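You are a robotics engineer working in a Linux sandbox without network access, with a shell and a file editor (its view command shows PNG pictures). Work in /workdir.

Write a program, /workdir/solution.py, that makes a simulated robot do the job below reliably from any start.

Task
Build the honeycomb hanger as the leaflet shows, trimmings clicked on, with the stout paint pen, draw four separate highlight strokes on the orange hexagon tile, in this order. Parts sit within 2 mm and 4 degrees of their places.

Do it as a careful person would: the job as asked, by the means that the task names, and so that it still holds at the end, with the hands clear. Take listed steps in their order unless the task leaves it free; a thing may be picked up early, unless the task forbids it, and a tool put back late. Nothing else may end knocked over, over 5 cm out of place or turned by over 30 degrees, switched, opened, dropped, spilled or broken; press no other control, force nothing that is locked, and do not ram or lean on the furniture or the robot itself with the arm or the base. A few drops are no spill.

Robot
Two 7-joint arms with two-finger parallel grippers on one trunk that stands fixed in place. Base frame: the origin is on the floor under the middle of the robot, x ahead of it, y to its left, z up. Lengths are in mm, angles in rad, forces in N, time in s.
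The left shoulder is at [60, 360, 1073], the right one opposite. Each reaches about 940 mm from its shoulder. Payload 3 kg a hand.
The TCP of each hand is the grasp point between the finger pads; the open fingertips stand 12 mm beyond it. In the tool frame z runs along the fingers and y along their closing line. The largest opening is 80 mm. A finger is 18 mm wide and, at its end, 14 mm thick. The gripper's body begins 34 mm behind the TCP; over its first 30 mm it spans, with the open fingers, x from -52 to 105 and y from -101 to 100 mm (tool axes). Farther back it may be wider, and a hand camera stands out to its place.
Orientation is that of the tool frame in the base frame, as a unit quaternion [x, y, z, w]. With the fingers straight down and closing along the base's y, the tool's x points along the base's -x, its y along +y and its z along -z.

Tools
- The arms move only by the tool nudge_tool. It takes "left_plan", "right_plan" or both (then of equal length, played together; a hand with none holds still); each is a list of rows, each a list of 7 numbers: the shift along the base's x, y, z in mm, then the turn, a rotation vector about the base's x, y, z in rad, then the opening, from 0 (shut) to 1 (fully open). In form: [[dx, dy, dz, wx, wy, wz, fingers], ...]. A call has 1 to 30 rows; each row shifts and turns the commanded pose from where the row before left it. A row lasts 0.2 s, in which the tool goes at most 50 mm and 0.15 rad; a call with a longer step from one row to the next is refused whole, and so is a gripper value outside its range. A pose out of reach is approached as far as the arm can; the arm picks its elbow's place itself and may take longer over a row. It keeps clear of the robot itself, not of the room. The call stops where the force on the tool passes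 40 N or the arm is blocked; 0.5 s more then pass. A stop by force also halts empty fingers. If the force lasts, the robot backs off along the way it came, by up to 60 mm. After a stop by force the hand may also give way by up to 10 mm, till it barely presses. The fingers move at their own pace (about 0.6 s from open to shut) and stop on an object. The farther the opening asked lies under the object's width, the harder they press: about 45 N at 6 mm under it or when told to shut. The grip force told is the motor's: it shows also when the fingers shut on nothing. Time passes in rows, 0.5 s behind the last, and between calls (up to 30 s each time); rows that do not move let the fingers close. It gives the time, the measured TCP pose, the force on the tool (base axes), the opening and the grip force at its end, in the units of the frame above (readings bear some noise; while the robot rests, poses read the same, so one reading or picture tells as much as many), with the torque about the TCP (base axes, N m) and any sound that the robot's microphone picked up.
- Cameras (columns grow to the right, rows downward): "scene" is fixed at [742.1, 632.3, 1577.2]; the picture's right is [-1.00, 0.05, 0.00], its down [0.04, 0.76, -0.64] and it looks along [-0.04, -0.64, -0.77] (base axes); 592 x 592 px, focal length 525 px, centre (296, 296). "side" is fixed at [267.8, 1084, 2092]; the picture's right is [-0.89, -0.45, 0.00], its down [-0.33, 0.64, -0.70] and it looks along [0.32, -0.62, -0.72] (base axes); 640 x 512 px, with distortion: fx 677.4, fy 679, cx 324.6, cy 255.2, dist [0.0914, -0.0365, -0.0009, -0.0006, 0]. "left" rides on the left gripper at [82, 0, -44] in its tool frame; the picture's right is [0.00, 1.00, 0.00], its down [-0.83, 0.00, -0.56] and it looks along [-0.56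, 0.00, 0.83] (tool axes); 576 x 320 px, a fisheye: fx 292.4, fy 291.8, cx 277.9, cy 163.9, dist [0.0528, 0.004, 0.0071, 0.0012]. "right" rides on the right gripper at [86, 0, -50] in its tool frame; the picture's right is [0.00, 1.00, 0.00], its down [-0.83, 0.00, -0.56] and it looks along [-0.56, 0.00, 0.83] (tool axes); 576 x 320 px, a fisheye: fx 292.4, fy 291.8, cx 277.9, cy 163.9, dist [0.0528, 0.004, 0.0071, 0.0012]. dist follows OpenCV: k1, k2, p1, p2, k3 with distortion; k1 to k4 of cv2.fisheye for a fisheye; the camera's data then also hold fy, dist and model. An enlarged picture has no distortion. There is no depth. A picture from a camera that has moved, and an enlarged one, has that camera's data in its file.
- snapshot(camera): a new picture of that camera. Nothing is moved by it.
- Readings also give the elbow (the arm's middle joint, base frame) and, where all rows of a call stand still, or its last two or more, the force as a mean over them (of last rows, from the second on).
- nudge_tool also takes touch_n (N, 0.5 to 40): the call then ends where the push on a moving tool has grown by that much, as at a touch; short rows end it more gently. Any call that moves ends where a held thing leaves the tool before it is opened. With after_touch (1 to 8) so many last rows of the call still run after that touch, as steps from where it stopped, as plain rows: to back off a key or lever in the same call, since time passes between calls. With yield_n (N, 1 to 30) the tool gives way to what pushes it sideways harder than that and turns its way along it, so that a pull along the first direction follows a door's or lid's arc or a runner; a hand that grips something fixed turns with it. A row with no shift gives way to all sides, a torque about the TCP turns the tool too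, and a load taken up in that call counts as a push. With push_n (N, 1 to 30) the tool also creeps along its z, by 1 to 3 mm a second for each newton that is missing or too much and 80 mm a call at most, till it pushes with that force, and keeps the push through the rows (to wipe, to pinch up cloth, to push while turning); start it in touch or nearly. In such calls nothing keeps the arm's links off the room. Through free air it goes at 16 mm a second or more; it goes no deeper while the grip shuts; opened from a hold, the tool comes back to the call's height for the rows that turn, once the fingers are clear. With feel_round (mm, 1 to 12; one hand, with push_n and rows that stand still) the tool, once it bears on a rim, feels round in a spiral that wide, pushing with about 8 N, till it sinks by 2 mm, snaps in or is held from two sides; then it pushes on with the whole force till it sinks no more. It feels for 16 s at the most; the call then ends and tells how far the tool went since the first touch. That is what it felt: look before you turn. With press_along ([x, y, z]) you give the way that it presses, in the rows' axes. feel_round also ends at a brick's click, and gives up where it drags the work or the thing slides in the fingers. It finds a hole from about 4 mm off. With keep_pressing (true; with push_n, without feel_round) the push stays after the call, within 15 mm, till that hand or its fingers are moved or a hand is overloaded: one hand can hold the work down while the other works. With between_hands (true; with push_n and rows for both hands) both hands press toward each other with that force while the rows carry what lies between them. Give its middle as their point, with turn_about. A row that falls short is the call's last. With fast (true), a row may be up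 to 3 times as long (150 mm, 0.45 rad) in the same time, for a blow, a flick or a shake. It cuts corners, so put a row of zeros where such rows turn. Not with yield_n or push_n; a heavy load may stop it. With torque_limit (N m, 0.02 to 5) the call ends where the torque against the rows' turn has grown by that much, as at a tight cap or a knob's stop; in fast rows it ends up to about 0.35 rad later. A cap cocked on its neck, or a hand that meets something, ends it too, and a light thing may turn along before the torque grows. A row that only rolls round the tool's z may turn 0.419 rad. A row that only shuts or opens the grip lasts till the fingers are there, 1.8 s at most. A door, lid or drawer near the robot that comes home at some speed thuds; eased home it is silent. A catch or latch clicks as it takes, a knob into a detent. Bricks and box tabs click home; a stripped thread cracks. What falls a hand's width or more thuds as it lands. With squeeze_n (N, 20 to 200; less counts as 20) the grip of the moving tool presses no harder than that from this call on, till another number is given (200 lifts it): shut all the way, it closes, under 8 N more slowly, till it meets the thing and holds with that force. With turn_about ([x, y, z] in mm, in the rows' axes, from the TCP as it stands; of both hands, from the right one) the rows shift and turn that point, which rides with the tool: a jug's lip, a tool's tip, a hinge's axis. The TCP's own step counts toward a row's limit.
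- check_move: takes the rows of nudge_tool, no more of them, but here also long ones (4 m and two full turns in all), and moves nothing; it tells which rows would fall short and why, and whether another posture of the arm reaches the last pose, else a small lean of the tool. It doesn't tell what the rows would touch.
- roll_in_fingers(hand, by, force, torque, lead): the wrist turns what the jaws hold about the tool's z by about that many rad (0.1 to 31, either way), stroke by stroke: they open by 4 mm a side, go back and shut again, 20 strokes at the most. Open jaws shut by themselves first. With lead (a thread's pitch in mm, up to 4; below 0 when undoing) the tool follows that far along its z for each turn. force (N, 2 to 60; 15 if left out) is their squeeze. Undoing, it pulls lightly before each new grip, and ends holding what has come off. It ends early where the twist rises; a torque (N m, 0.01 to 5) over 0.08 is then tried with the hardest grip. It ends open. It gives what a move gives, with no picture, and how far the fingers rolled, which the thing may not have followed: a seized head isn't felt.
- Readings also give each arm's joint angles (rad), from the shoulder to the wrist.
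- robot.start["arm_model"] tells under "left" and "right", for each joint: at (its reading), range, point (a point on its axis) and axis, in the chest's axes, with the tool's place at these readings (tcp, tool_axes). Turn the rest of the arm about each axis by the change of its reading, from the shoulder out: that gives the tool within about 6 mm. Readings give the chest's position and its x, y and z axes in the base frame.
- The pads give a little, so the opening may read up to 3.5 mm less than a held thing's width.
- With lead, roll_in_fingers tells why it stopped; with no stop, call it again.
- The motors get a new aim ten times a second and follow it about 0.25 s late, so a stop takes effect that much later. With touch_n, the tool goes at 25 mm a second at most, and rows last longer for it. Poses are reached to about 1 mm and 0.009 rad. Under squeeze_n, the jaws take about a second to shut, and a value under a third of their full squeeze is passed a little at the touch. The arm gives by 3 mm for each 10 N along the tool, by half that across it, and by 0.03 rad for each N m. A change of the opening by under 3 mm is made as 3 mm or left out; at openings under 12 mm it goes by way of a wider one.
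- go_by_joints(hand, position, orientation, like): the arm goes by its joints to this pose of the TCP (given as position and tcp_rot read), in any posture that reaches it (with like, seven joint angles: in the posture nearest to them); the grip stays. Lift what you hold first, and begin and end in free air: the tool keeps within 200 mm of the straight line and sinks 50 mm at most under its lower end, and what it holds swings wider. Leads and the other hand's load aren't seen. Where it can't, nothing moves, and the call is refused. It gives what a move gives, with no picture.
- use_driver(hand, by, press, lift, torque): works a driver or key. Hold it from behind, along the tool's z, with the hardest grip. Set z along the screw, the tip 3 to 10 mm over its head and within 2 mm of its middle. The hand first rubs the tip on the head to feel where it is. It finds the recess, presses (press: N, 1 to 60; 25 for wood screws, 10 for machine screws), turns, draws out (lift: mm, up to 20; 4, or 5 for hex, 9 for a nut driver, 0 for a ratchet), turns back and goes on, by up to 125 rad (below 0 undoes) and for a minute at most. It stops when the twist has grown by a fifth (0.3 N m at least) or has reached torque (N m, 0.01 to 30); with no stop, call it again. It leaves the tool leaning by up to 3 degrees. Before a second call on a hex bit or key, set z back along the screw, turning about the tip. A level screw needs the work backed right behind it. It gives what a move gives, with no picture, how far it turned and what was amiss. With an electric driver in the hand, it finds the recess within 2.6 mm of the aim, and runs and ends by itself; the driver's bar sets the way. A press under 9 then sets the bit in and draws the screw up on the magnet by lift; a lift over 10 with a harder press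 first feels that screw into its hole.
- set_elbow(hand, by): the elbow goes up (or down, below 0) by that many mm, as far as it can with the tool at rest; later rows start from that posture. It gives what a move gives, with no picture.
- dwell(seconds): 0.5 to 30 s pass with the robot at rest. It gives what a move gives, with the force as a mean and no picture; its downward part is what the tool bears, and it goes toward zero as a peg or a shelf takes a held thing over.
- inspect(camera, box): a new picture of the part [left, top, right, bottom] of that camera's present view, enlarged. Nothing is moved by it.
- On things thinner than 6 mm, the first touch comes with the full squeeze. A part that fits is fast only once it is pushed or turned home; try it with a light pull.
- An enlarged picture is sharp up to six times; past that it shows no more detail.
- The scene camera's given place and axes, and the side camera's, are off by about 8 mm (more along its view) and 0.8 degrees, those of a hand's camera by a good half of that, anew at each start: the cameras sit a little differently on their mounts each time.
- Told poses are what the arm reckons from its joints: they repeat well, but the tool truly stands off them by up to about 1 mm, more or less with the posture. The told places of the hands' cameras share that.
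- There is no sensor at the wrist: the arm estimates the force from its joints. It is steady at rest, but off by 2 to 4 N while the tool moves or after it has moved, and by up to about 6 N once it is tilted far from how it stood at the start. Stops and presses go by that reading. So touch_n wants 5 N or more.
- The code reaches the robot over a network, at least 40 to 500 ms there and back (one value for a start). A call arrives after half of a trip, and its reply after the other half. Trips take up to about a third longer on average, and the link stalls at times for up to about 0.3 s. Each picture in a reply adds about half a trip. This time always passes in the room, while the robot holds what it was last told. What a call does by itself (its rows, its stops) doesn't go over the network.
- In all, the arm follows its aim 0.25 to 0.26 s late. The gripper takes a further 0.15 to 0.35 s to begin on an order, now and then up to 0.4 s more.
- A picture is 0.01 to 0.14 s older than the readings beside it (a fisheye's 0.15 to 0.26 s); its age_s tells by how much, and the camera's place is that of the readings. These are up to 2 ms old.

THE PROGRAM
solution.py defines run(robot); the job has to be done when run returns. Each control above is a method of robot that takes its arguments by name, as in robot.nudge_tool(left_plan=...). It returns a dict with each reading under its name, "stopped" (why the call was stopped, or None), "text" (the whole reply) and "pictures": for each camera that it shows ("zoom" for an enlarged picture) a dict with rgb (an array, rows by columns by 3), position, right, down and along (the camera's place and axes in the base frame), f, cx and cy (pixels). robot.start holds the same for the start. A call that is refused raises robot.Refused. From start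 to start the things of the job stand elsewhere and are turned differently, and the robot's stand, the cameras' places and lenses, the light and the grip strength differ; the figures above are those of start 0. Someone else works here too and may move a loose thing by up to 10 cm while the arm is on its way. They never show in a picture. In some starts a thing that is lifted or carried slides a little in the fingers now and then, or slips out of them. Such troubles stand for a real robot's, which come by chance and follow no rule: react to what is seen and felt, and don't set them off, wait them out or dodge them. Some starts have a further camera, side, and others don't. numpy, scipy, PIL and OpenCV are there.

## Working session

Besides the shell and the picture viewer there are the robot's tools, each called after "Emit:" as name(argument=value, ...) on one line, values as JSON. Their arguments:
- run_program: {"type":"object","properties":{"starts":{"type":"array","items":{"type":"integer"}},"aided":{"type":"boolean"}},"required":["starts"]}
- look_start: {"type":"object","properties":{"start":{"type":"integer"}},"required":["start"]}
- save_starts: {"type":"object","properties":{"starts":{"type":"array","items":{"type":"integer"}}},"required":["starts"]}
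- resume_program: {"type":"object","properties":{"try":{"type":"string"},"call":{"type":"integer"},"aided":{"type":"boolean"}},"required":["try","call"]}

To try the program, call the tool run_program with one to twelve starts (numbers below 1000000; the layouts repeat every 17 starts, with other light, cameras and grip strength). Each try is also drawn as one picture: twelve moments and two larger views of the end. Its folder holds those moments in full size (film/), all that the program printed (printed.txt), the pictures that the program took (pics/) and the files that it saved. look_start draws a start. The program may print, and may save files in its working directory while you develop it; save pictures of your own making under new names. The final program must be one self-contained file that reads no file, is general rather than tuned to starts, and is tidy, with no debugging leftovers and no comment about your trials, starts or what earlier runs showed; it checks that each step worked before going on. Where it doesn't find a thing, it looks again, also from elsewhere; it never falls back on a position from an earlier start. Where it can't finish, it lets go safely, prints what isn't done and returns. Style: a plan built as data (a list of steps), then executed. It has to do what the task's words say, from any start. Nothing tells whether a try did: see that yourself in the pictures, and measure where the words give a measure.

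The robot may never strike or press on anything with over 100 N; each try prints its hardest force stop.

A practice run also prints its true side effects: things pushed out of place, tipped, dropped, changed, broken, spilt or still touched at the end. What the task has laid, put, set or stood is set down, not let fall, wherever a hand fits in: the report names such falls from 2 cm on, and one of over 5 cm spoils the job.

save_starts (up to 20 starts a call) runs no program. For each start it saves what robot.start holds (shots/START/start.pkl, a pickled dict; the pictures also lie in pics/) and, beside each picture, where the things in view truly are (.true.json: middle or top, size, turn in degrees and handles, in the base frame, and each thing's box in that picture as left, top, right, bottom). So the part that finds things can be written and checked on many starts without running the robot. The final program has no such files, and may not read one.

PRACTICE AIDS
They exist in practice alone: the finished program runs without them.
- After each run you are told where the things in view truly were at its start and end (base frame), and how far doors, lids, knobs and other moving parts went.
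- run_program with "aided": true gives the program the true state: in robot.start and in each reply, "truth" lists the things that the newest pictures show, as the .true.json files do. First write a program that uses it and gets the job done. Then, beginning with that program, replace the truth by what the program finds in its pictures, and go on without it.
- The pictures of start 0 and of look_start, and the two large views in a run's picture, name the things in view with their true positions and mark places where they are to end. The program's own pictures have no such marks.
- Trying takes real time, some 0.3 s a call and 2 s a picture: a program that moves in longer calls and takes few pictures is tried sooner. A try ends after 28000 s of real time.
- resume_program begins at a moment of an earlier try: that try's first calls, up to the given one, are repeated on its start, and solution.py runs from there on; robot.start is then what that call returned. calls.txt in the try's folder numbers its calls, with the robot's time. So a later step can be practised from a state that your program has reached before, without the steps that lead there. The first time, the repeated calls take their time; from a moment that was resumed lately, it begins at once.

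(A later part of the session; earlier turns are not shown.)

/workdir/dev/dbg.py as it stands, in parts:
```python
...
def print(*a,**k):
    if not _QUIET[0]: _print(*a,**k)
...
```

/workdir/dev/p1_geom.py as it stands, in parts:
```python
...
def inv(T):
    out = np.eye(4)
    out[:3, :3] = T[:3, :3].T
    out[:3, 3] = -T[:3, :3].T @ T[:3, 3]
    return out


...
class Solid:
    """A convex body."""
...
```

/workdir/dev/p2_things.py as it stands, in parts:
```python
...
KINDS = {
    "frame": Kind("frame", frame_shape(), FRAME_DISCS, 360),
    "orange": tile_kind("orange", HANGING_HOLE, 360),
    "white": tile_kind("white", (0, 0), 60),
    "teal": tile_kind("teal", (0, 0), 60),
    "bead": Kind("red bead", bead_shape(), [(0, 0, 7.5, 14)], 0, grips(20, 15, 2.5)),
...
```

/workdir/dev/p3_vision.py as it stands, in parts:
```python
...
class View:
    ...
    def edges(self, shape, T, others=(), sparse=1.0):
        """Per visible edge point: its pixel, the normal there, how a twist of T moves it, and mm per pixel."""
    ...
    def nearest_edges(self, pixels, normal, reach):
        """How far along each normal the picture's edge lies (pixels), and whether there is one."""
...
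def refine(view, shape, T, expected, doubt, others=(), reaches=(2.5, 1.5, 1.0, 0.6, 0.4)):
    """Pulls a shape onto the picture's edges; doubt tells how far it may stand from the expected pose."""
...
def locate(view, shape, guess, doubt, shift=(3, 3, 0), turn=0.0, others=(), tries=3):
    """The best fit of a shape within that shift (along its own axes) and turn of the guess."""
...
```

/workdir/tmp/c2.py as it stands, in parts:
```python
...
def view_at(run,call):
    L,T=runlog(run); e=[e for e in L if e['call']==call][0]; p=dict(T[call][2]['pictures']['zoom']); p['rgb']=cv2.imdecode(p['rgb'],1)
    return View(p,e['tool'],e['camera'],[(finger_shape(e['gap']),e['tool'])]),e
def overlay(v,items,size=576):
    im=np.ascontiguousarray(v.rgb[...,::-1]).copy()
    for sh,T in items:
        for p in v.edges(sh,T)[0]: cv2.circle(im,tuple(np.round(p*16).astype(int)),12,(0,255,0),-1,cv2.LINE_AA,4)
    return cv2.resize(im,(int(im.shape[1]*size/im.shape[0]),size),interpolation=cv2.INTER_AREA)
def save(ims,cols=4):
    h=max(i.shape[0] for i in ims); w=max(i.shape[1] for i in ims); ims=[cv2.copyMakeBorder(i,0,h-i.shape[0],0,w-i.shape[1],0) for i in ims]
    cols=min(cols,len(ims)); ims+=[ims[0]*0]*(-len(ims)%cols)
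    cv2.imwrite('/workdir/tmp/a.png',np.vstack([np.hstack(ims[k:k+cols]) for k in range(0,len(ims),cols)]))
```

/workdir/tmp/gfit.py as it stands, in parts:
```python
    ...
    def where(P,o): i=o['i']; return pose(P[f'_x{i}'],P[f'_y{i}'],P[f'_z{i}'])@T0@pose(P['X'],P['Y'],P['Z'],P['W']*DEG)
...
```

```bash
cd /workdir; cat dev/p6_scout.py dev/p7_job.py dev/x_phys2.py dev/dbg.py
```

```text
# --------------------------------------------------------------------------- getting about and finding things

TABLE_GUESS = 740.0
HOVER, TRAVEL, OVERVIEW = 65.0, 175.0, 350.0    # heights above a grip, and two above the table
CONVINCING = 0.6                                # the share of a thing's edges that a sighting needs
# Places (x, y, heading) from which the left hand views the table; the right hand's are mirrored.
LOOKOUTS = [(620, 150, 0), (620, 430, 0)]
MORE_LOOKOUTS = [(560, 290, 0), (700, 420, -50), (700, 60, 40), (720, 260, 0), (640, 60, -60), (640, 400, 50)]


class Scout:
    """Moves the empty hands about, and keeps the bench up to date with what their cameras see."""

    def __init__(self, robot):
        self.hands = [Hand(robot, side) for side in ("left", "right")]
        self.bench = Bench(TABLE_GUESS)
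        self.planner = Planner(self.hands, self.bench)
        self.load = None

    # ----- getting about

    def follow(self, hand, *stances, **how):
        """Goes through the stances; a miss in free air is made up for once."""
        if not (hand.move(*stances, **how) or not hand.stopped and hand.move(stances[-1], **how)):
            raise Trouble(f"the {hand.side} hand did not get there ({hand.stopped or 'out of reach'})")

    def way(self, hand, goal, gap):
        """Stances that lead an empty hand to the goal over the tops of all things."""
        top = self.bench.height + TRAVEL
        if self.bench.leaflet is None:
            return [np.r_[hand.stance[:2], max(top, hand.stance[2]), hand.stance[3:]], goal]
        return self.planner.route(hand, hand.stance, goal, [top, top + 80], gap)

    def park(self, hand):
        spot = np.array([450, hand.sign * 400, self.bench.height + 310, 0, 0])
        if norm(hand.stance[:3] - spot[:3]) > 20:
            self.follow(hand, *self.way(hand, spot, hand.gap))

    def travel(self, hand, goal, gap):
        for other in self.hands:
            if other is not hand:
                self.park(other)
        way = self.way(hand, goal, max(gap, hand.gap))
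        if norm(way[0][:3] - hand.stance[:3]) > 1:
            self.follow(hand, way[0])
        self.follow(hand, *way[1:], gap=gap, rest=3)

    # ----- seeing

    def calibrate(self, hand):
        """Finds how the camera truly sits on the hand from where it sees the open fingers."""
        view = hand.look(apply(hand.tool, box([-15, 15], [-65, 65], [-20, 20])))
        view.hiders = []
        pads = Shape(lines=apply(inv(hand.mount), pad_edges(hand.gap)), step=0.5)
        found = Sighting(view.camera)
        for shift, turn in ((14, 0.001), (3, 0.005)):
            found = locate(view, pads, found.pose, np.repeat([8, turn], 3), (shift,) * 3)
        if found.quality < CONVINCING:
            raise Trouble(f"the {hand.side} camera does not show the fingers")
        hand.correction = inv(found.pose) @ view.camera
        hand.calibrated = True

    def fit(self, hand, name, guess, shift, turn, doubt=(1.5, 0.012), about=None):
        """Looks for a thing within that shift and turn of a guess.

        doubt is that of its height and of its lean.  The picture holds the thing, or else the points named by about.
        """
        kind = KINDS[name]
        turn = min(turn, kind.period / 2)
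        hull = apply(guess, kind.hull if turn < 0.6 else lathe([(kind.radius, 0), (kind.radius, kind.height)]))
        if about is None:
            about = np.vstack([hull + step for step in box([-shift, shift], [-shift, shift], [0])])
        view = hand.look(about)
        near = {**self.bench.at, **({self.load.name: self.load.pose()} if self.load else {})}
        others = [(KINDS[other].shape, T) for other, T in near.items()
                  if other != name and norm(T[:2, 3] - guess[:2, 3]) < 220]
        doubts = np.array([shift, shift, doubt[0], doubt[1], doubt[1], 0.1 if kind.period else 0.001])
        shape = self.load.shape if self.load and self.load.name == name else kind.shape
        return locate(view, shape, guess, doubts, (shift, shift, doubt[0] * (doubt[0] > 2)), turn, others)

    def sight(self, hand, name, shift, turn, guess=None, about=None):
        """Notes where a thing on the table is; tells whether it was seen near the guess."""
        guess = self.bench.at[name] if guess is None else guess
        found = self.fit(hand, name, guess, shift, turn, (1.5, 0.04 if name == "pen" else 0.012), about)
        if found.quality < CONVINCING:
            return False
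        self.bench.put(name, found.pose if name == "pen" else levelled(found.pose))
        if name == "frame":
            self.bench.height = found.pose[2, 3]
        return True

    def overlook(self, hand, lookout):
        x, y, heading = lookout
        stance = np.array([x, hand.sign * y, self.bench.height + OVERVIEW, hand.sign * heading * DEG, 0])
        self.travel(hand, stance, FULL_GAP)
        if not hand.calibrated:
            self.calibrate(hand)
        return Chart(hand.look(), self.bench.height)

    def pick_out(self, hand, chart, names):
        """Notes those of the named things that the chart shows and a closer look bears out."""
        for name in [name for name in MARKS if name in names]:
            point, score = chart.spot(name, self.bench.covered())
            kind, guess = KINDS[name], pose(*point)
            whole = chart.view.shows(apply(guess, ring(0.7 * kind.radius, 0))).all()
            if score > 0.4 and whole and self.sight(hand, name, 12 + 0.3 * kind.radius, np.pi, guess):
                if name == "stand" and not self.sight(hand, "pen", 8, 0, self.bench.at[name] @ pose(z=PEN_FOOT)):
                    self.bench.forget(name)

    def survey(self):
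        charts = []
        for hand, lookout in itertools.product(self.hands, LOOKOUTS):
            charts.append(self.overlook(hand, lookout))
            self.pick_out(hand, charts[-1], set(KINDS) - set(self.bench.at))
        self.bench.lay_out(charts)
        self.search(set(KINDS) - set(self.bench.at))

    def search(self, names):
        """Looks from one place after another till the named things are found again."""
        last = [self.bench.at[name][:2, 3] for name in names if name in self.bench.at]
        self.bench.forget(*(rider for name in names for rider in self.bench.group(name)))
        for lookouts in (LOOKOUTS, MORE_LOOKOUTS):
            places = [(hand, lookout) for hand in self.hands for lookout in lookouts]
            places.sort(key=lambda p: min((abs(at[1] - p[0].sign * p[1][1]) for at in last), default=0))
            for hand, lookout in places:
                missing = set(names) - set(self.bench.at)
                if missing:
                    self.pick_out(hand, self.overlook(hand, lookout), missing)
        missing = set(names) - set(self.bench.at)
        if missing:
            raise Trouble("not found: " + ", ".join(KINDS[name].title for name in sorted(missing)))


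# --------------------------------------------------------------------------- the work

LIFTS = (42.0, 62.0, 92.0, 150.0)   # heights above the table at which a load may be carried, the lowest first
# The strokes, as (x, y) of their middles on the orange tile; they run along its x.
STROKES, STROKE_LENGTH = [(0, 4), (0, -4), (0, -12), (0, -20)], 25.0


class Load:
    """A thing in a hand: its pose in the tool's axes, and where it came from."""

    def __init__(self, name, hold, T):
        self.name, self.hand, self.grip, self.origin = name, hold.hand, hold.grip, hold.hand.stance
        self.held, self.gap = inv(self.hand.tool) @ T, self.hand.gap
        self.shape = bow_shape((self.gap + 1) / self.grip.width) if name == "bow" else KINDS[name].shape

    def pose(self):
        return self.hand.tool @ self.held

    def stance_for(self, T):
        """The stance that brings the thing to this pose."""
        return self.hand.wound(stance_of(T @ inv(self.held)))


class Job(Scout):
    """The actions that the plan is made of."""

    def __init__(self, robot):
        super().__init__(robot)
        self.lost = set()
        self.stand_home = None

    # ----- taking and shifting

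    def take(self, name, hold):
        """Grips a thing, looking at it on the way.  Tells whether it still was where the hold was meant for."""
        hand, grip, planned = hold.hand, hold.grip, self.bench.at[name]
        self.travel(hand, raised(hold.stance, HOVER), grip.gap())
        for height, shift in ((HOVER, 14), (0, 5)):
            if not self.sight(hand, name, shift, 0.25):
                self.search({"stand" if name == "pen" else name})
                return False
            if norm(self.bench.at[name][:2, 3] - planned[:2, 3]) > 10:
                return False
            stance = hand.wound(grip.stance(self.bench.at[name]))
            if height:
                self.follow(hand, raised(stance, 30))
            if height or norm(stance[:2] - hand.tool[:2, 3]) > 1.5 or abs(stance[3] - hand.stance[3]) > 2 * DEG:
                self.follow(hand, stance, step=4, rest=3, touch_n=10)
        hand.grip(grip.shut)
        if not (6 if grip.rough else grip.shut - 2 if grip.shut else grip.width - 3.5) < hand.gap < grip.width + 2:
            self.let_go(hand, grip.gap())
            raise Trouble(f"the fingers did not close on the {KINDS[name].title}")
        return True

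    def let_go(self, hand, gap):
        hand.grip(gap)
        self.load = None
        self.follow(hand, raised(hand.stance, 10), raised(hand.stance, HOVER), step=15, rest=3)

    def shift(self, move):
        name, hand, grip = move.name, move.hold.hand, move.hold.grip
        if not self.take(name, move.hold):
            return
        if name == "stand" and self.stand_home is None:
            self.stand_home = self.bench.at[name]
        goal = np.r_[grip.stance(move.goal)[:2], hand.stance[2], grip.stance(move.goal)[3:]]
        self.lost = {name}
        self.follow(hand, raised(hand.stance, move.lift + 0.5), raised(goal, move.lift + 0.5), step=15)
        self.follow(hand, goal, step=4, rest=2)
        self.bench.put(name, move.goal)
        self.let_go(hand, grip.gap())
        if not self.sight(hand, name, 25 if grip.rough else 12, np.pi if grip.rough or name == "stand" else 0.3):
            self.search({name})
        self.lost = set()

    def bring_frame(self):
        for _ in range(10):
            move = self.planner.frame_move()
            if move is None:
                return
            self.shift(move)
            if move.name == "frame" and norm(self.bench.at["frame"][:2, 3] - move.goal[:2, 3]) < 10:
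                return
        raise Trouble("the frame could not be brought within reach")

    def fetch(self, name):
        """Takes a part so that it can be mounted, first shifting what it takes.  Gives the stance for placing it."""
        for _ in range(10):
            if not self.planner.placings(name):
                self.bring_frame()
            pair = self.planner.mounting(name)
            if pair is None:
                move = self.planner.way_for(name)
                if move is None:
                    break
                self.shift(move)
            elif self.take(name, pair[0]):
                self.take_up(name, pair[0])
                return pair[1].stance
        raise Trouble(f"the {KINDS[name].title} could not be taken")

    def take_up(self, name, hold):
        self.load = Load(name, hold, self.bench.at[name])
        self.bench.forget(name)
        self.measure_load()

    def measure_load(self):
        """Finds how the load sits in the fingers, where it may have slid."""
        load = self.load
        found = self.fit(load.hand, load.name, load.pose(), 4, 0.15, (0.7, 0.02))
        if found.quality < 0.8:
            loose = self.fit(load.hand, load.name, load.pose(), 8, 0.3, (8, 0.15))
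            found = max(found, loose, key=lambda sighting: sighting.quality)
        if found.quality < CONVINCING:
            raise Trouble(f"the {KINDS[load.name].title} does not sit right in the fingers")
        load.held = inv(load.hand.tool) @ found.pose

    def carry(self, goal):
        load, hand = self.load, self.load.hand
        ground = hand.stance[2] - load.pose()[2, 3] + self.bench.height
        way = self.planner.route(hand, hand.stance, goal, ground + np.array(LIFTS), load.gap, (load.name, load.held))
        self.follow(hand, *way, step=20, rest=3)
        self.measure_load()

    # ----- mounting

    def line_up(self):
        """Looks at the frame beside the load.  Gives the stance that puts the load on its seat."""
        load = self.load
        about = apply(self.bench.seat(load.name), ring(75, 0))
        if not (self.sight(load.hand, "frame", 5, 0.05, about=about) or self.sight(load.hand, "frame", 25, 0.3)):
            self.lost = {"frame"}
            raise Trouble("the frame is not where it was")
        seat, period = self.bench.seat(load.name), KINDS[load.name].period
        turn = wrap(yaw_of(seat) - yaw_of(load.pose()), period) if period else 0
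        return load.stance_for(pose(*seat[:3, 3], yaw_of(load.pose()) + turn))

    def approach(self, hand, stance):
        """Comes down on a stance in stages, each of which makes up for the miss of the one before."""
        self.follow(hand, raised(stance, 10), raised(stance, 6), step=2.5, rest=2)
        for height in (3, 0):
            self.follow(hand, raised(stance, height), step=1.5, rest=2)

    def lower(self, hand, stance, force, step=1.2):
        """Goes down towards a stance till it meets that force.  Gives how far above the stance it stays."""
        hand.move(raised(stance, -3 - 0.7 * force), step=step, touch_n=force)
        if self.load and hand.gap < self.load.gap - 4:
            raise Trouble(f"the {KINDS[self.load.name].title} left the fingers")
        return hand.tool[2, 3] - stance[2]

    def thread(self):
        """Slips the load over its peg and down to its seat.  Gives the stance of the seat."""
        load, hand = self.load, self.load.hand
        peg = PEG_TOP - SEATS[load.name][2, 3]
        for offset in [(0, 0), (0, 0), (1, 0), (-1, 0), (0, 1), (0, -1)]:
            goal = self.line_up()
            goal[:2] += apply(pose(yaw=goal[3]), [*offset, 0])[:2]
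            self.approach(hand, raised(goal, peg + 2.5))
            if self.lower(hand, goal, 8) < (2 if load.name in POCKETS else 3.2):
                return goal
            self.follow(hand, raised(hand.stance, goal[2] + peg + 16 - hand.stance[2]), step=5, rest=3)
            self.measure_load()
        raise Trouble(f"the {KINDS[load.name].title} does not go onto its peg")

    def press_home(self, hand, name):
        """Presses on the top of a trimming with the shut fingers.  Tells whether it clicked."""
        top = self.bench.seat(name) @ pose(z=KINDS[name].height + FINGERTIP)
        stance = np.r_[top[:3, 3], hand.stance[3], 0]
        self.follow(hand, raised(stance, 20), gap=0, rest=5)
        self.follow(hand, raised(stance, 5), step=5)
        self.lower(hand, stance, 32, step=0.8)
        clicked = bool(hand.heard)
        self.follow(hand, raised(stance, 20), step=5)
        self.follow(hand, raised(stance, HOVER), gap=40, rest=4)
        return clicked

    def seated(self, hand, name):
        seat = self.bench.seat(name)
        found = self.fit(hand, name, seat, 4, 0.15, (2, 0.03))
        miss, period = inv(seat) @ found.pose, KINDS[name].period
        return (found.quality > CONVINCING and norm(miss[:3, 3]) < 2 and lean_of(miss) < 4 * DEG
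                and (not period or abs(wrap(yaw_of(miss), period)) < 3 * DEG))

    def mount(self, name):
        placing = self.fetch(name)
        hand, gap = self.load.hand, self.load.grip.gap()
        self.carry(raised(placing, LIFTS[0] - SEATS[name][2, 3]))
        goal = self.thread()
        fast = name in POCKETS or bool(hand.heard)
        if not fast:
            self.lower(hand, goal, 15, step=0.6)
            fast = bool(hand.heard)
        self.let_go(hand, gap)
        self.sight(hand, "frame", 5, 0.05)
        fast = fast or self.press_home(hand, name)
        print(name, "fast", fast, "seated", self.seated(hand, name))
        self.bench.mounted = self.bench.mounted | {name}
        self.bench.put("frame", self.bench.at["frame"])


def run(robot):
    J = Job(robot); B = J.bench
    for h in J.hands: J.park(h)
    J.survey()
    J.bring_frame()
    for name in ("orange", "white", "teal", "bead", "sunflower", "bee", "bow"):
        J.mount(name)
    pick, draw = J.planner.drawing(); hand = pick.hand
    J.take("pen", pick); J.take_up("pen", pick)
    J.follow(hand, raised(hand.stance, 55), step=10, rest=3)
    hand.look(apply(J.load.pose(), box([-25,25],[-25,25],[-5,50])))
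    J.carry(raised(draw.stance, 22))
    hand.look(apply(J.load.pose(), box([-25,25],[-25,25],[-5,50])))


import pickle as _pk, sys as _sys, time as _time
np.set_printoptions(precision=2, suppress=True, linewidth=160)
_LOG = []
_NAMES={'honeycomb frame':'frame','teal hexagon tile':'teal','orange hexagon tile':'orange','white hexagon tile':'white','red bead':'bead','small sunflower':'sunflower','gingham bow':'bow','resin bee':'bee','stout paint pen':'pen','pen stand':'stand'}
_TRUTH = {}
_N = [0, 0.0]
def _truth(reply):
    for t in reply.get('truth') or ():
        if t['name'] in _NAMES:
            k=_NAMES[t['name']]; T=pose(t['centre'][0],t['centre'][1],t['foot_top_z'][0],t['yaw']*DEG)
            if k=='frame': T=T@pose(0,-19.3)
            if k=='bow': T=T@pose(0,11.7)
            _TRUTH[k]=(T,_N[0],t)
def _who(n=2, count=3):
    f=_sys._getframe(n); out=[]
    while f and len(out)<count:
        if f.f_code.co_name not in ('follow','move','play','rest','look','_look','_logged_look','call','_logged_fit','fit','<genexpr>'): out.append(f.f_code.co_name)
        f=f.f_back
    return '<'.join(out)
_TAPE=[]; _QUIET=[False]; _print=print
def print(*a,**k):
    if not _QUIET[0]: _print(*a,**k)
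def _pack(rep): return {**rep,'pictures':{c:{**p,'rgb':cv2.imencode('.png',p['rgb'])[1]} for c,p in rep.get('pictures',{}).items()}}
def _unpack(rep): return {**rep,'pictures':{c:{**p,'rgb':cv2.imdecode(p['rgb'],1)} for c,p in rep['pictures'].items()}}
class _Spy:
    def __init__(self, robot):
        self.r=robot; self.start=robot.start; self.Refused=robot.Refused; self.old=[]
        if robot.start['t']>0:
            run_,n=open('/workdir/dev/resume.txt').read().split()
            tape=_pk.load(open(f'/workdir/runs/{run_}/tape.pkl','rb')); self.start=_unpack(tape[0][2]); self.old=tape[1:int(n)+1]
            assert abs(self.old[-1][2].get('t',robot.start['t'])-robot.start['t'])<1.5,(self.old[-1][2].get('t'),robot.start['t'])
        _TAPE.append(('start',{},_pack(self.start)))
    def __getattr__(self, name):
        fn=getattr(self.r,name)
        def call(**k):
            if self.old:
                nm,k0,rep=self.old.pop(0); rep=_unpack(rep); _QUIET[0]=len(self.old)>1
                if nm!=name or repr(k0)[:60]!=repr(k)[:60]: _print('DIVERGED',_N[0]+1,nm,name)
            else: _QUIET[0]=False; rep=fn(**k)
            _TAPE.append((name,k,_pack(rep))); _N[0]+=1; _N[1]=rep.get('t',_N[1]); _truth(rep)
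            if name=='nudge_tool':
                side='left' if 'left_plan' in k else 'right'; rows=np.array(k[side+'_plan'])
                T=np.eye(4); T[:3,:3]=Rotation.from_quat(rep[side+'_tcp_rot']).as_matrix(); T[:3,3]=rep[side+'_position']; st=stance_of(T)
                extra=[l for l in rep['text'].split('\n') if not l.startswith(('left_','right_','t:','chest','truth','left joints','right joints','stopped'))]
                print(f"#{_N[0]} t{_N[1]:.0f} {_who(1)} {side[0]} {len(rows)}r", {a:b for a,b in k.items() if 'plan' not in a} or '', '->', np.round(st[:3],1), np.round(st[3:]/DEG,1), 'gap',rep[side+'_finger_gap'],int(rep[side+'_grip_force']),'F',np.array(rep[side+'_force']), (rep['stopped'] or '').split('hand): ')[-1][:60].replace('the force on the tool changed by as much as was asked; the c','TOUCH'), ' '.join(extra)[:200])
            return rep
        return call
_look = Hand.look
def _logged_look(self, *a, **k):
    v = _look(self, *a, **k)
    _LOG.append(dict(hand=self.side, f=v.f, centre=v.centre, camera=v.camera, gap=self.gap, tool=v.tool, mount=self.mount, correction=self.correction.copy(), tag=_who(1), call=_N[0]))
    return v
Hand.look = _logged_look
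_fit = Scout.fit
def _logged_fit(self, hand, name, guess, *a, **k):
    t0=_time.process_time(); g=_fit(self, hand, name, guess, *a, **k); e=_LOG[-1]
    e.update(name=name, guess=guess, args=a, pose=g.pose, quality=g.quality, at=dict(self.bench.at))
    err=''
    if name in _TRUTH and _TRUTH[name][1]==_N[0]:
        T=_TRUTH[name][0]; e['truth']=T; P=KINDS[name].period; R=pose(yaw=-stance_of(hand.tool)[3])[:3,:3]
        err=f"err(fwd,left,up) {R@(g.pose[:3,3]-T[:3,3])} {wrap(yaw_of(g.pose)-yaw_of(T),P)/DEG if P else 0:.1f}"
    print(f"#{_N[0]} L{len(_LOG)-1} {_who(1)} {hand.side[0]} {name} q{g.quality:.2f} n{g.count}", np.round(g.pose[:3,3],1), f"yaw{yaw_of(g.pose)/DEG:.1f} lean{lean_of(g.pose)/DEG:.1f} d{norm(g.pose[:3,3]-guess[:3,3]):.1f}", err, f"{_time.process_time()-t0:.1f}s")
    return g
Scout.fit = _logged_fit
_app = Job.approach
def _approach(self, hand, stance):
    _app(self, hand, stance); print('   approach miss', hand.tool[:3,3]-stance[:3], (stance_of(hand.tool)[3:]-hand.wound(stance)[3:]+np.pi)%(2*np.pi)/DEG-180, 'held', self.load.held[:3,3] if self.load else '')
Job.approach = _approach
_run = run
def run(robot):
    try: _run(_Spy(robot))
    finally: _pk.dump(_LOG, open('log.pkl', 'wb')); _pk.dump(_TAPE, open('tape.pkl', 'wb'))
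```

```bash
cd /workdir; cat tmp/c2.py tmp/pic.py; cat tmp/b1.py | head -40; sed -n '/mount/,$p' runs/023_start42/printed.txt | grep -E "approach miss|lower|fast|press_home" | cut -c1-200; tail -42 runs/023_start42/printed.txt | cut -c1-190
```

```text
import pickle,sys,cv2,numpy as np,glob,os
src=''.join(open(f).read() for f in sorted(glob.glob('/workdir/dev/p[0-9]*_*.py')))
exec(compile(src,'src','exec'),globals())
np.set_printoptions(precision=2,suppress=True,linewidth=160)
_c={}
def runlog(run):
    if run not in _c:
        _c.clear(); d=glob.glob('/workdir/runs/'+run+'*')[0]; _c[run]=(pickle.load(open(d+'/log.pkl','rb')),pickle.load(open(d+'/tape.pkl','rb')))
    return _c[run]
def view_at(run,call):
    L,T=runlog(run); e=[e for e in L if e['call']==call][0]; p=dict(T[call][2]['pictures']['zoom']); p['rgb']=cv2.imdecode(p['rgb'],1)
    return View(p,e['tool'],e['camera'],[(finger_shape(e['gap']),e['tool'])]),e
def overlay(v,items,size=576):
    im=np.ascontiguousarray(v.rgb[...,::-1]).copy()
    for sh,T in items:
        for p in v.edges(sh,T)[0]: cv2.circle(im,tuple(np.round(p*16).astype(int)),12,(0,255,0),-1,cv2.LINE_AA,4)
    return cv2.resize(im,(int(im.shape[1]*size/im.shape[0]),size),interpolation=cv2.INTER_AREA)
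def save(ims,cols=4):
    h=max(i.shape[0] for i in ims); w=max(i.shape[1] for i in ims); ims=[cv2.copyMakeBorder(i,0,h-i.shape[0],0,w-i.shape[1],0) for i in ims]
    cols=min(cols,len(ims)); ims+=[ims[0]*0]*(-len(ims)%cols)
    cv2.imwrite('/workdir/tmp/a.png',np.vstack([np.hstack(ims[k:k+cols]) for k in range(0,len(ims),cols)]))
import pickle,numpy as np,cv2,sys,glob
run=glob.glob('/workdir/runs/'+sys.argv[1]+'*')[0]
T=pickle.load(open(run+'/tape.pkl','rb'))
ims=[cv2.imdecode(T[int(k)][2]['pictures']['zoom']['rgb'],1)[...,::-1] for k in sys.argv[2:]]
ims=[cv2.resize(i,(int(i.shape[1]*440/i.shape[0]),440),interpolation=cv2.INTER_AREA) for i in ims]
cv2.imwrite('/workdir/tmp/a.png',np.hstack(ims))
from c2 import *
import copy
def scaled(sh,s):
    o=copy.copy(sh); o.bodies=[Solid(b.points*s) for b in sh.bodies]; o.solids=o.bodies+[Solid(b.points*s) for b in sh.solids[len(sh.bodies):]]; o.lines=[l*s for l in sh.lines]; return o
v,e=view_at('022',174); sh=KINDS['bow'].shape; ims=[overlay(v,[(sh,e['pose'])],440)]
print(e['correction'][:3,3], (inv(e['tool'])@e['pose'])[:3,3])
T0=e['pose']; held=inv(e['tool'])@T0
for call in (176,178):
    v,e=view_at('022',call); best=None
    for sy in (.62,.66,.7,.74,.78):
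      for sxz in (1,1.04,1.08):
        g=locate(v,scaled(sh,np.array([sxz,sy,sxz])),e['tool']@held,np.array([4,4,1,.02,.02,.1]),(4,4,0),.05)
        if best is None or g.quality>best[0].quality: best=(g,sy,sxz)
    g,sy,sxz=best; print(call,g.quality,sy,sxz,(inv(e['tool'])@g.pose)[:3,3]); ims.append(overlay(v,[(scaled(sh,np.array([sxz,sy,sxz])),g.pose)],440))
save(ims)
   approach miss [ 0.08 -0.2   0.02] [ 0.28 -0.08] held [-0.55  0.04 19.52]
#61 t102 lower<thread<mount l 26r {'touch_n': 8} -> [646.  -22.8 765.4] [-24.8  -0.4] gap 54.4 35 F [-1.   1.6  0.5] TOUCH 
orange fast True seated True
   approach miss [-0.03  0.32  0.59] [-0.05 -0.07] held [-1.   -0.12 19.06]
#80 t132 lower<thread<mount l 27r {'touch_n': 8} -> [685.3 -77.2 764.7] [-85.1   0. ] gap 54.4 34 F [-0.8  0.6 -0.2] TOUCH 
white fast True seated True
   approach miss [ 0.57 -0.12 -0.09] [-0.   -0.36] held [-1.62 -0.06 18.99]
#99 t166 lower<thread<mount r 26r {'touch_n': 8} -> [672.8  38.3 764.4] [35.  -0.3] gap 54.4 35 F [-0.2  1.7  2.1] TOUCH 
teal fast True seated True
   approach miss [ 0.69  0.87 -0.09] [-0.    0.04] held [-0.43 -0.05 14.18]
#118 t192 lower<thread<mount r 15r {'touch_n': 8} -> [667.9 -21.6 775.5] [75.5  0.2] gap 14.0 34 F [2.  1.9 1.9] TOUCH 
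#119 t195 lower<mount<run r 26r {'touch_n': 15} -> [667.7 -21.5 774.2] [75.5  0.5] gap 14.0 35 F [1.4 2.  3. ] TOUCH heard: snap
bead fast True seated True
#126 L50 sight<take<fetch r sunflower q0.97 n260 [611.4 -91.1 739.3] yaw5.3 lean0.2 d2.9 err(fwd,left,up) [-1.22 -0.4  -0.65] 0.3 0.2s
#129 L51 sight<take<fetch r sunflower q0.98 n169 [611.3 -91.  739.5] yaw5.3 lean0.1 d0.2 err(fwd,left,up) [-1.16 -0.32 -0.53] 0.3 0.1s
#131 L52 measure_load<take_up<fetch r sunflower q0.96 n85 [611.7 -90.4 739.6] yaw5.1 lean1.5 d0.7 err(fwd,left,up) [-0.55 -0.09 -0.39] 0.1 0.1s
#133 L53 measure_load<carry<mount r sunflower q1.00 n83 [684.5 -78.2 781.6] yaw22.9 lean0.8 d0.2 err(fwd,left,up) [ 0.03 -0.51 -0.38] -0.1 0.1s
   approach miss [0.15 0.49 0.52] [-0.36 -0.2 ] held [-0.79 -0.1  16.47]
#138 t219 lower<thread<mount r 15r {'touch_n': 8} -> [684.9 -79.1 777.3] [58.7  0.2] gap 13.6 35 F [1.2 1.9 3.2] TOUCH 
#139 t223 lower<mount<run r 25r {'touch_n': 15} -> [684.1 -79.4 776.7] [59.2  0.7] gap 13.6 34 F [0.1 2.6 0.9] TOUCH 
#143 t229 press_home<mount<run r 2r  -> [684.  -78.9 807.4] [59.2 -0.1] gap 0.0 27 F [1.2 1.6 0.8]  
#144 t230 press_home<mount<run r 4r  -> [684.4 -78.7 791.1] [59.2 -0.1] gap 0.0 26 F [0.1 2.4 3.7]  
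#145 t237 lower<press_home<mount r 30r {'touch_n': 32} -> [686.3 -78.1 787.1] [59.2 -0. ] gap 0.0 27 F [1.8 2.5 5.8] TOUCH heard: snap
#146 t238 press_home<mount<run r 4r  -> [682.9 -79.2 806.2] [59.2 -0.4] gap 0.0 27 F [1.1 0.6 0.8]  
#147 t239 press_home<mount<run r 3r  -> [683.2 -79.6 851.4] [59.2 -0.1] gap 40.0 0 F [ 0.8  2.6 -0.2]  
#148 L56 seated<mount<run r sunflower q0.98 n260 [684.8 -78.3 758.9] yaw-84.8 lean0.4 d1.1 err(fwd,left,up) [-0.39  0.03 -1.08] 0.2 0.1s
sunflower fast True seated True
   approach miss [ 0.01  0.12 -0.02] [ 0.14 -0.4 ] held [ 0.6   0.05 13.57]
#163 t260 lower<thread<mount r 15r {'touch_n': 8} -> [674.9  39.4 775.4] [95.8  0.4] gap 17.6 34 F [1.2 3.4 2.6] TOUCH 
#164 t264 lower<mount<run r 26r {'touch_n': 15} -> [675.   39.3 773.6] [95.1  0.4] gap 17.2 34 F [0.9 2.8 0.7] TOUCH heard: snap
bee fast True seated True
   approach miss [-0.47  0.3   0.04] [0.39 0.02] held [-2.88 -0.33 18.16]
#185 t298 lower<thread<mount r 15r {'touch_n': 8} -> [724.4 -17.7 781.5] [94.5 -1.8] gap 15.2 14 F [1.6 0.9 2.7] TOUCH 
#168 L63 seated<mount<run r bee q0.97 n341 [674.9  38.7 761.1] yaw-85.9 lean0.6 d1.3 err(fwd,left,up) [-1.27  0.22  1.13] 0.1 0.2s
bee fast True seated True
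#169 t270 travel<take<fetch r 2r  -> [674.8  38.8 914.4] [95.1  0.5] gap 30.4 0 F [1.  2.  0.8]  
#170 t274 travel<take<fetch r 18r  -> [ 782.1 -492.1  820.4] [123.4   0. ] gap 30.4 0 F [1.9 3.6 4.5]  
#171 L64 sight<take<fetch r bow q0.85 n504 [ 781.9 -490.9  737.3] yaw-56.7 lean0.2 d2.0 err(fwd,left,up) [ 0.    2.3  -2.73] 0.3 0.3s
#172 t275 take<fetch<mount r 1r  -> [ 782.2 -490.1  785.4] [123.4  -0.1] gap 30.4 0 F [1.3 1.5 2.2]  
#173 t278 take<fetch<mount r 9r {'touch_n': 10} -> [ 782.  -490.6  755.8] [123.4  -0.1] gap 30.4 0 F [1.1 0.8 4.1]  
#174 L65 sight<take<fetch r bow q0.85 n422 [ 782.8 -490.2  739.2] yaw-56.7 lean0.1 d2.2 err(fwd,left,up) [ 0.07  1.16 -0.8 ] 0.3 0.2s
#175 t280 grip<take<fetch r 5r  -> [ 781.9 -490.6  755.9] [123.4  -0.1] gap 12.4 3 F [0.3 1.1 3.7]  
#176 L66 measure_load<take_up<fetch r bow q0.81 n296 [ 780.7 -488.2  737.9] yaw-56.6 lean2.1 d3.2 err(fwd,left,up) [ 3.23  0.41 -2.12] 0.4 0.1s
#177 t287 carry<mount<run r 30r  -> [707.9 -90.5 799.6] [98.2 -0.2] gap 12.4 3 F [0.8 1.8 0.5]  
#178 t289 carry<mount<run r 6r  -> [723.9 -15.  799.7] [94.5  0.1] gap 12.4 3 F [2.7 0.6 0.6]  
#179 L67 measure_load<carry<mount r bow q0.77 n297 [724.  -12.1 781.5] yaw-85.5 lean2.3 d0.2 err(fwd,left,up) [ 2.95  0.39 -2.46] -0.5 0.2s
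#180 L68 measure_load<carry<mount r bow q0.76 n297 [724.  -12.1 781.4] yaw-85.5 lean1.9 d0.3 err(fwd,left,up) [ 2.92  0.41 -2.62] -0.5 0.3s
#181 L69 sight<line_up<thread r frame q0.87 n241 [679.7 -19.3 739.5] yaw-85.4 lean0.4 d0.6 err(fwd,left,up) [-0.59  0.14 -0.49] -0.4 0.2s
#182 t292 approach<_approach<thread r 5r  -> [724.3 -18.1 791.9] [94.5 -1.9] gap 15.2 14 F [-1.3  2.6  1.9]  
#183 t293 approach<_approach<thread r 3r  -> [723.6 -18.1 789.9] [94.5 -2.4] gap 15.2 14 F [-0.6  2.3  1.6]  
#184 t295 approach<_approach<thread r 4r  -> [723.2 -17.7 786.3] [94.9 -1.9] gap 15.2 14 F [1.2 1.9 2.5]  
   approach miss [-0.47  0.3   0.04] [0.39 0.02] held [-2.88 -0.33 18.16]
#185 t298 lower<thread<mount r 15r {'touch_n': 8} -> [724.4 -17.7 781.5] [94.5 -1.8] gap 15.2 14 F [1.6 0.9 2.7] TOUCH 
#186 t299 thread<mount<run r 5r  -> [723.8 -17.6 800.3] [94.5 -1.9] gap 15.2 14 F [ 1.1  1.7 -0.3]  
#187 L70 measure_load<thread<mount r bow q0.36 n344 [721.3 -16.7 782.1] yaw-81.9 lean0.8 d2.9 err(fwd,left,up) [ 1.56  3.2  -1.93] 3.1 0.2s
#188 L71 measure_load<thread<mount r bow q0.56 n349 [724.9 -30.2 790.8] yaw-85.7 lean3.7 d17.3 err(fwd,left,up) [-12.2    0.73   6.77] -0.7 0.5s
Traceback (most recent call last):
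  File "solution.py", line 1433, in run
    try: _run(_Spy(robot))
         ~~~~^^^^^^^^^^^^^
  File "solution.py", line 1354, in run
    J.mount(name)
    ~~~~~~~^^^^^^
  File "solution.py", line 1335, in mount
    goal = self.thread()
  File "solution.py", line 1309, in thread
    self.measure_load()
    ~~~~~~~~~~~~~~~~~^^
  File "solution.py", line 1262, in measure_load
    raise Trouble(f"the {KINDS[load.name].title} does not sit right in the fingers")
<run_path>.Trouble: the bow does not sit right in the fingers
```

```bash
cd /workdir/tmp; cat > b2.py <<'E'
from c2 import *
ims=[]
for call in (171,174,176,187):
    v,e=view_at('023',call); ims.append(cv2.resize(np.ascontiguousarray(v.rgb[...,::-1]),(576,576)))
save(ims,2)
E
python3 b2.py
```

```text
(no output)
```

View /workdir/tmp/a.png

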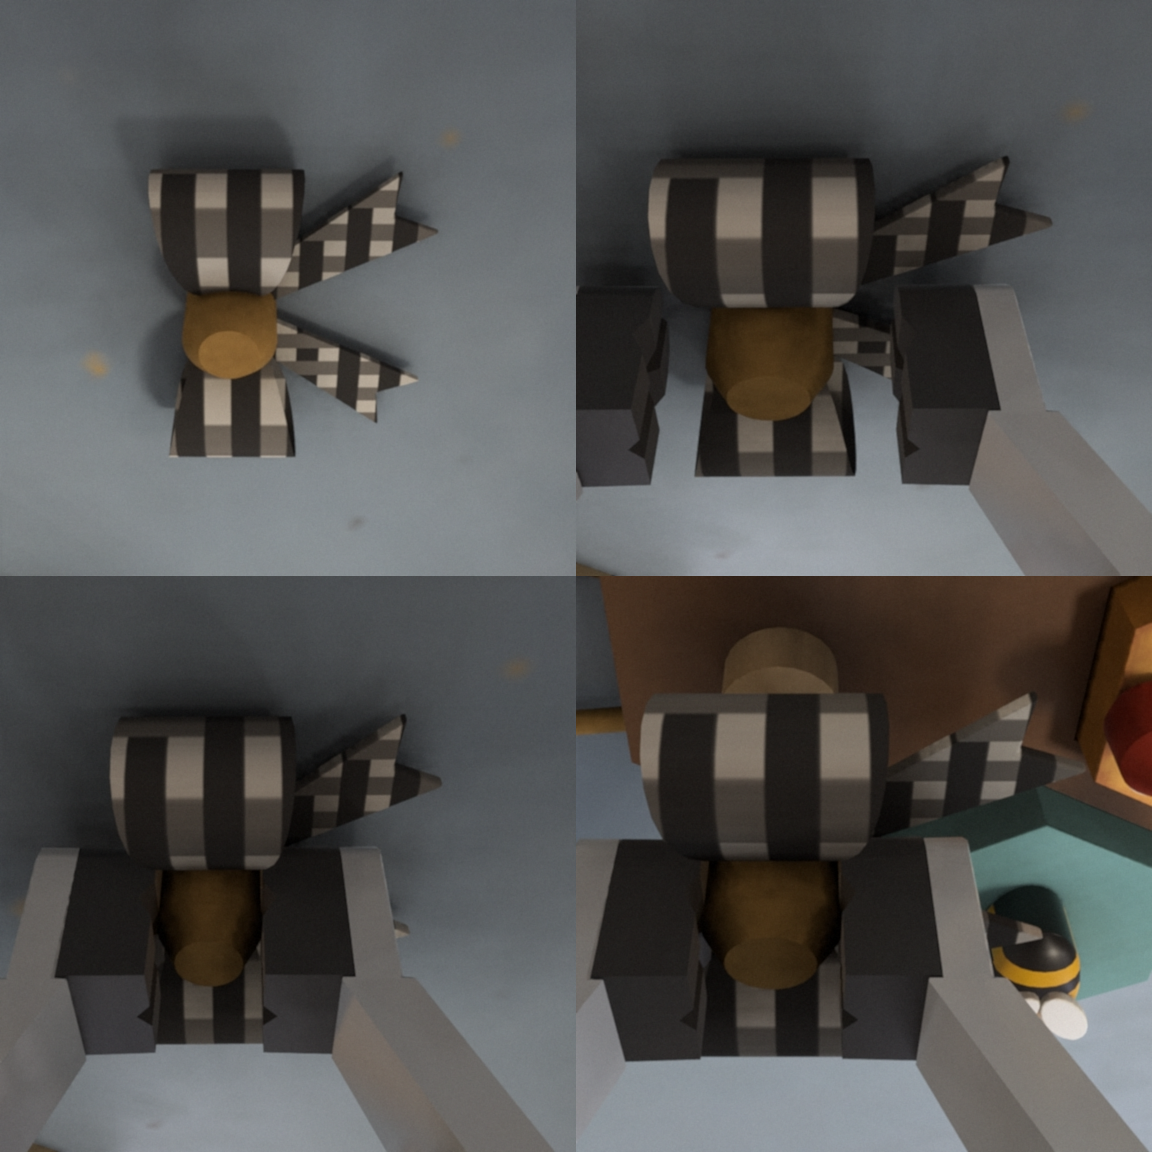

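```bash
cd /workdir/tmp; cat > b3.py <<'E'
from c2 import *
import copy
from scipy.optimize import least_squares
def scaled(sh,s):
    o=copy.copy(sh); o.bodies=[Solid(b.points*s) for b in sh.bodies]; o.solids=o.bodies+[Solid(b.points*s) for b in sh.solids[len(sh.bodies):]]; o.lines=[l*s for l in sh.lines]; return o
sh=KINDS['bow'].shape; ims=[]
for run,pre,calls in (('023',174,(174,176,179,187)),('022',174,(174,176,178))):
    v,e=view_at(run,pre); held=inv(e['tool'])@e['pose']; print(run,'pre',held[:3,3], 'truth', (inv(e['tool'])@e['truth'])[:3,3] if 'truth' in e else None)
    for call in calls:
        v,e=view_at(run,call); res=[]
        h=held.copy()
        if call!=pre: h[1,3]=0
        n=min(1,(e['gap']+1.2)/16)
        for sy in n+np.array([-.04,0,.04]):
          for sx in (1,1.03,1.06,1.09,1.12,1.15):
           for sz in (1,1.05,1.1,1.15):
            g=locate(v,scaled(sh,np.array([sx,sy,sz])),e['tool']@h,np.array([4,4,3,.005,.005,.1]),(3,2,0),.0,tries=1)
            res.append((g.quality,sx,sy,sz,g))
        res.sort(key=lambda r:-r[0])
        print(call,e['gap'])
        for r in res[:3]: print('   ',np.round(r[:4],3),(inv(e['tool'])@r[4].pose)[:3,3])
        r=res[0]
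        if call in (176,) or (run=='023' and call in(174,187)): ims.append(overlay(v,[(scaled(sh,np.array(r[1:4])),r[4].pose)],576))
save(ims,2)
E
python3 b3.py
```

```text
023 pre [ 0.1  -0.92 16.6 ] truth [ 0.17 -2.08 15.8 ]
174 30.4
    [0.86 1.   1.   1.05] [-0.08 -0.83 17.26]
    [0.85 1.   1.   1.  ] [ 0.14 -0.92 16.56]
    [0.85 1.   1.04 1.  ] [-2.53 -1.16 18.41]
176 12.4
    [0.86 1.03 0.81 1.05] [-1.69  0.   18.22]
    [0.86 1.03 0.85 1.05] [-4.84 -0.28 20.38]
    [0.85 1.03 0.81 1.  ] [-1.21 -0.09 17.37]
179 12.4
    [0.86 1.   0.81 1.05] [-0.74  0.04 17.73]
    [0.86 1.03 0.81 1.05] [-1.61  0.02 18.16]
    [0.86 1.06 0.85 1.1 ] [-5.45 -0.16 21.03]
187 15.2
    [0.88 1.03 1.   1.  ] [-0.27  0.12 16.7 ]
    [0.87 1.06 1.04 1.05] [-3.74 -0.04 19.43]
    [0.84 1.09 1.04 1.05] [-4.33 -0.05 19.6 ]
022 pre [-0.52 -2.46 16.82] truth [-1.61 -5.43 15.75]
174 30.4
    [0.87 1.   1.04 1.  ] [-3.34 -2.75 18.71]
    [0.86 1.06 1.04 1.1 ] [-5.01 -2.67 20.45]
    [0.86 1.   1.   1.  ] [-0.46 -2.45 16.78]
176 9.2
    [0.87 1.06 0.65 1.05] [-3.63 -0.01 19.12]
    [0.86 1.03 0.65 1.  ] [-2.32 -0.06 17.9 ]
    [0.86 1.03 0.65 1.05] [-2.71  0.02 18.76]
178 9.2
    [0.88 1.06 0.65 1.  ] [-2.97 -0.08 18.2 ]
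    [0.86 1.03 0.65 1.05] [-2.72  0.01 18.76]
    [0.85 1.03 0.65 1.  ] [-1.87 -0.03 17.68]
```

View /workdir/tmp/a.png

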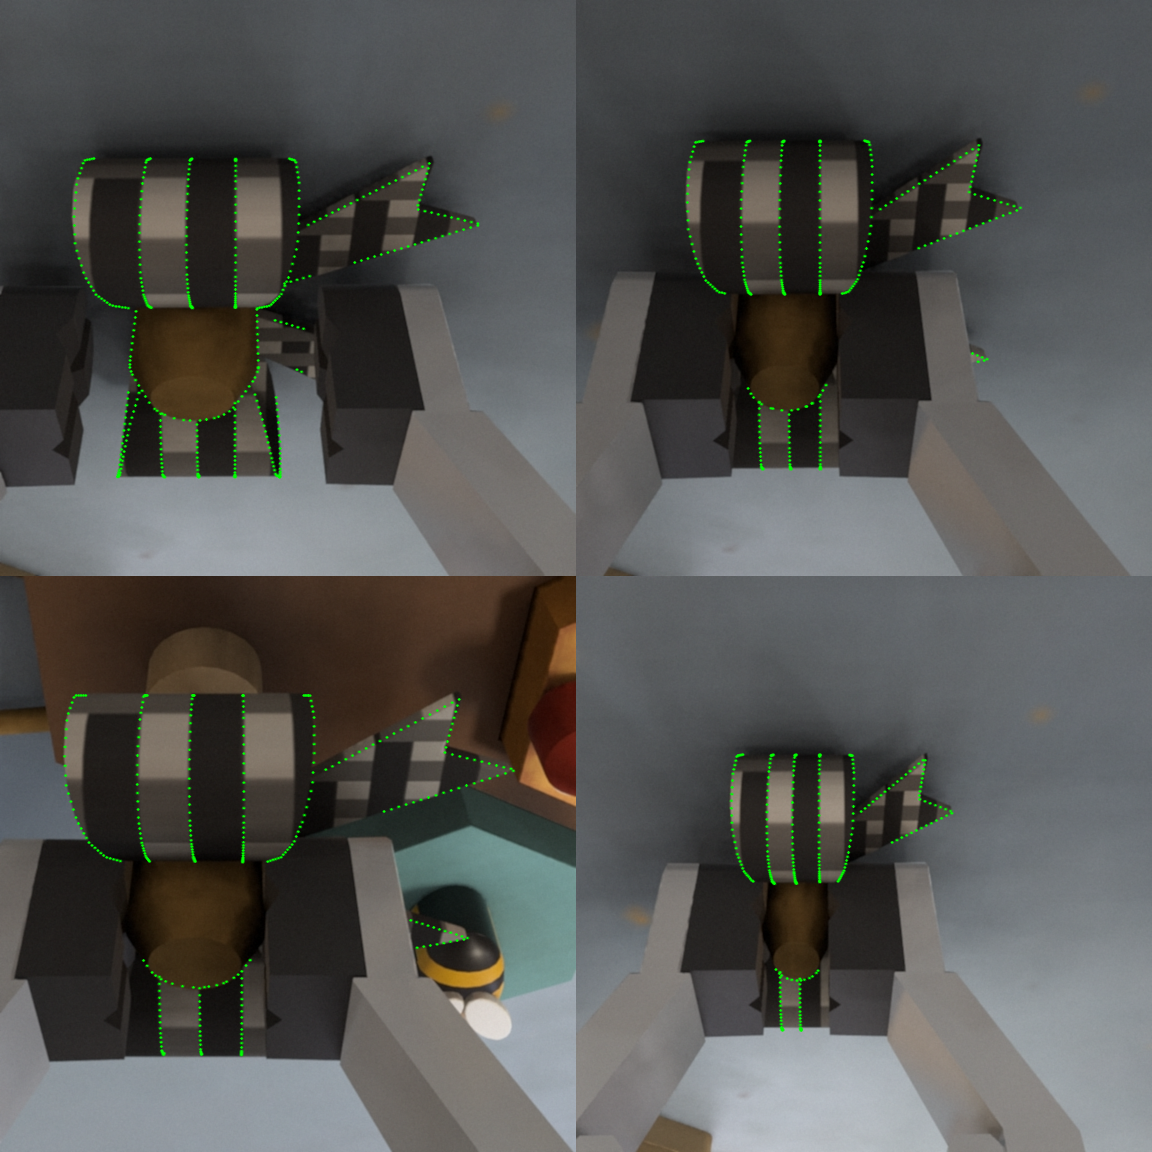

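```bash
cd /workdir/tmp; cat > b3.py <<'E'
from c2 import *
import copy
from scipy.optimize import minimize
def scaled(sh,s):
    c=np.array([0,0,8.]); f=lambda p:(p-c)*s+c
    o=copy.copy(sh); o.bodies=[Solid(f(b.points)) for b in sh.bodies]; o.solids=o.bodies+[Solid(f(b.points)) for b in sh.solids[len(sh.bodies):]]; o.lines=[f(l) for l in sh.lines]; return o
sh=KINDS['bow'].shape; ims=[]
def cost(v,s,T):
    px,n,m,sc=v.edges(s,T); o,f=v.nearest_edges(px,n,5); o=o*sc
    return np.mean(np.where(f,np.minimum(o**2,.16),.16))
for run,pre,calls in (('023',174,(174,176,179,187)),('022',174,(174,176,178)),('021',None,())):
    if not pre: continue
    v,e=view_at(run,pre); held=inv(e['tool'])@e['pose']; print(run,'pre',held[:3,3])
    for call in calls:
        v,e=view_at(run,call); res=[]
        h=held.copy()
        if call!=pre: h[1,3]=0
        n=min(1,(e['gap']+1)/16)
        for sy in n+np.arange(-.045,.046,.015):
          for sx in (.98,1,1.02,1.04,1.06,1.08):
            s=scaled(sh,np.array([sx,sy,sx]))
            g=refine(v,s,e['tool']@h,e['tool']@h,np.array([4,4,.02,.0005,.0005,.1]))
            res.append((cost(v,s,g.pose),g.quality,sx,sy,g))
        res.sort(key=lambda r:r[0])
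        print(call,e['gap'])
        for r in res[:3]: print('   ',np.round(np.array(r[:4])*100,1),(inv(e['tool'])@r[4].pose)[:3,3])
E
python3 b3.py; ls /workdir/runs/022*/; grep -il "spoil\|side effect" /workdir/runs/02[1-3]*/* 2>/dev/null
```

```text
023 pre [ 0.1  -0.92 16.6 ]
174 30.4
    [  3.3  86.  100.  100. ] [ 0.09 -0.92 16.6 ]
    [  3.7  85.3  98.  100. ] [ 0.31 -0.93 16.6 ]
    [  3.8  82.8 102.  100. ] [-0.07 -0.91 16.6 ]
176 12.4
    [ 2.9 86.2 98.  79.2] [ 0.46 -0.   16.59]
    [ 3.1 86.3 98.  80.8] [ 0.54 -0.03 16.6 ]
    [  3.4  84.1 100.   79.2] [ 0.12  0.01 16.6 ]
179 12.4
    [ 3.3 83.5 98.  79.2] [ 0.43 -0.   16.59]
    [  3.3  86.5 100.   79.2] [ 0.23  0.01 16.59]
    [ 3.4 83.3 98.  80.8] [ 0.59 -0.03 16.6 ]
187 15.2
    [  4.   83.5  98.  100. ] [ 0.83  0.02 16.6 ]
    [ 4.4 81.  98.  98.5] [ 0.85  0.03 16.6 ]
    [  4.5  82.6 100.  100. ] [ 0.68  0.03 16.6 ]
022 pre [-0.52 -2.46 16.82]
174 30.4
    [  3.2  86.5 100.  100. ] [-0.52 -2.46 16.82]
    [  3.4  85.7  98.  100. ] [-0.37 -2.47 16.82]
    [  3.6  84.2 102.  100. ] [-0.7  -2.46 16.83]
176 9.2
    [ 2.7 85.8 98.  63.7] [-0.06  0.04 16.83]
    [  2.9  85.5 100.   63.7] [-0.33  0.06 16.82]
    [  3.2  84.6 102.   63.7] [-0.63  0.06 16.83]
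178 9.2
    [  3.3  84.7 100.   63.7] [-0.23  0.04 16.82]
    [ 3.4 85.3 98.  63.7] [-0.    0.03 16.83]
    [  3.6  84.3 102.   63.7] [-0.59  0.05 16.83]
calls.txt
film
film.png
log.pkl
pics
printed.txt
solution.py
tape.pkl
```

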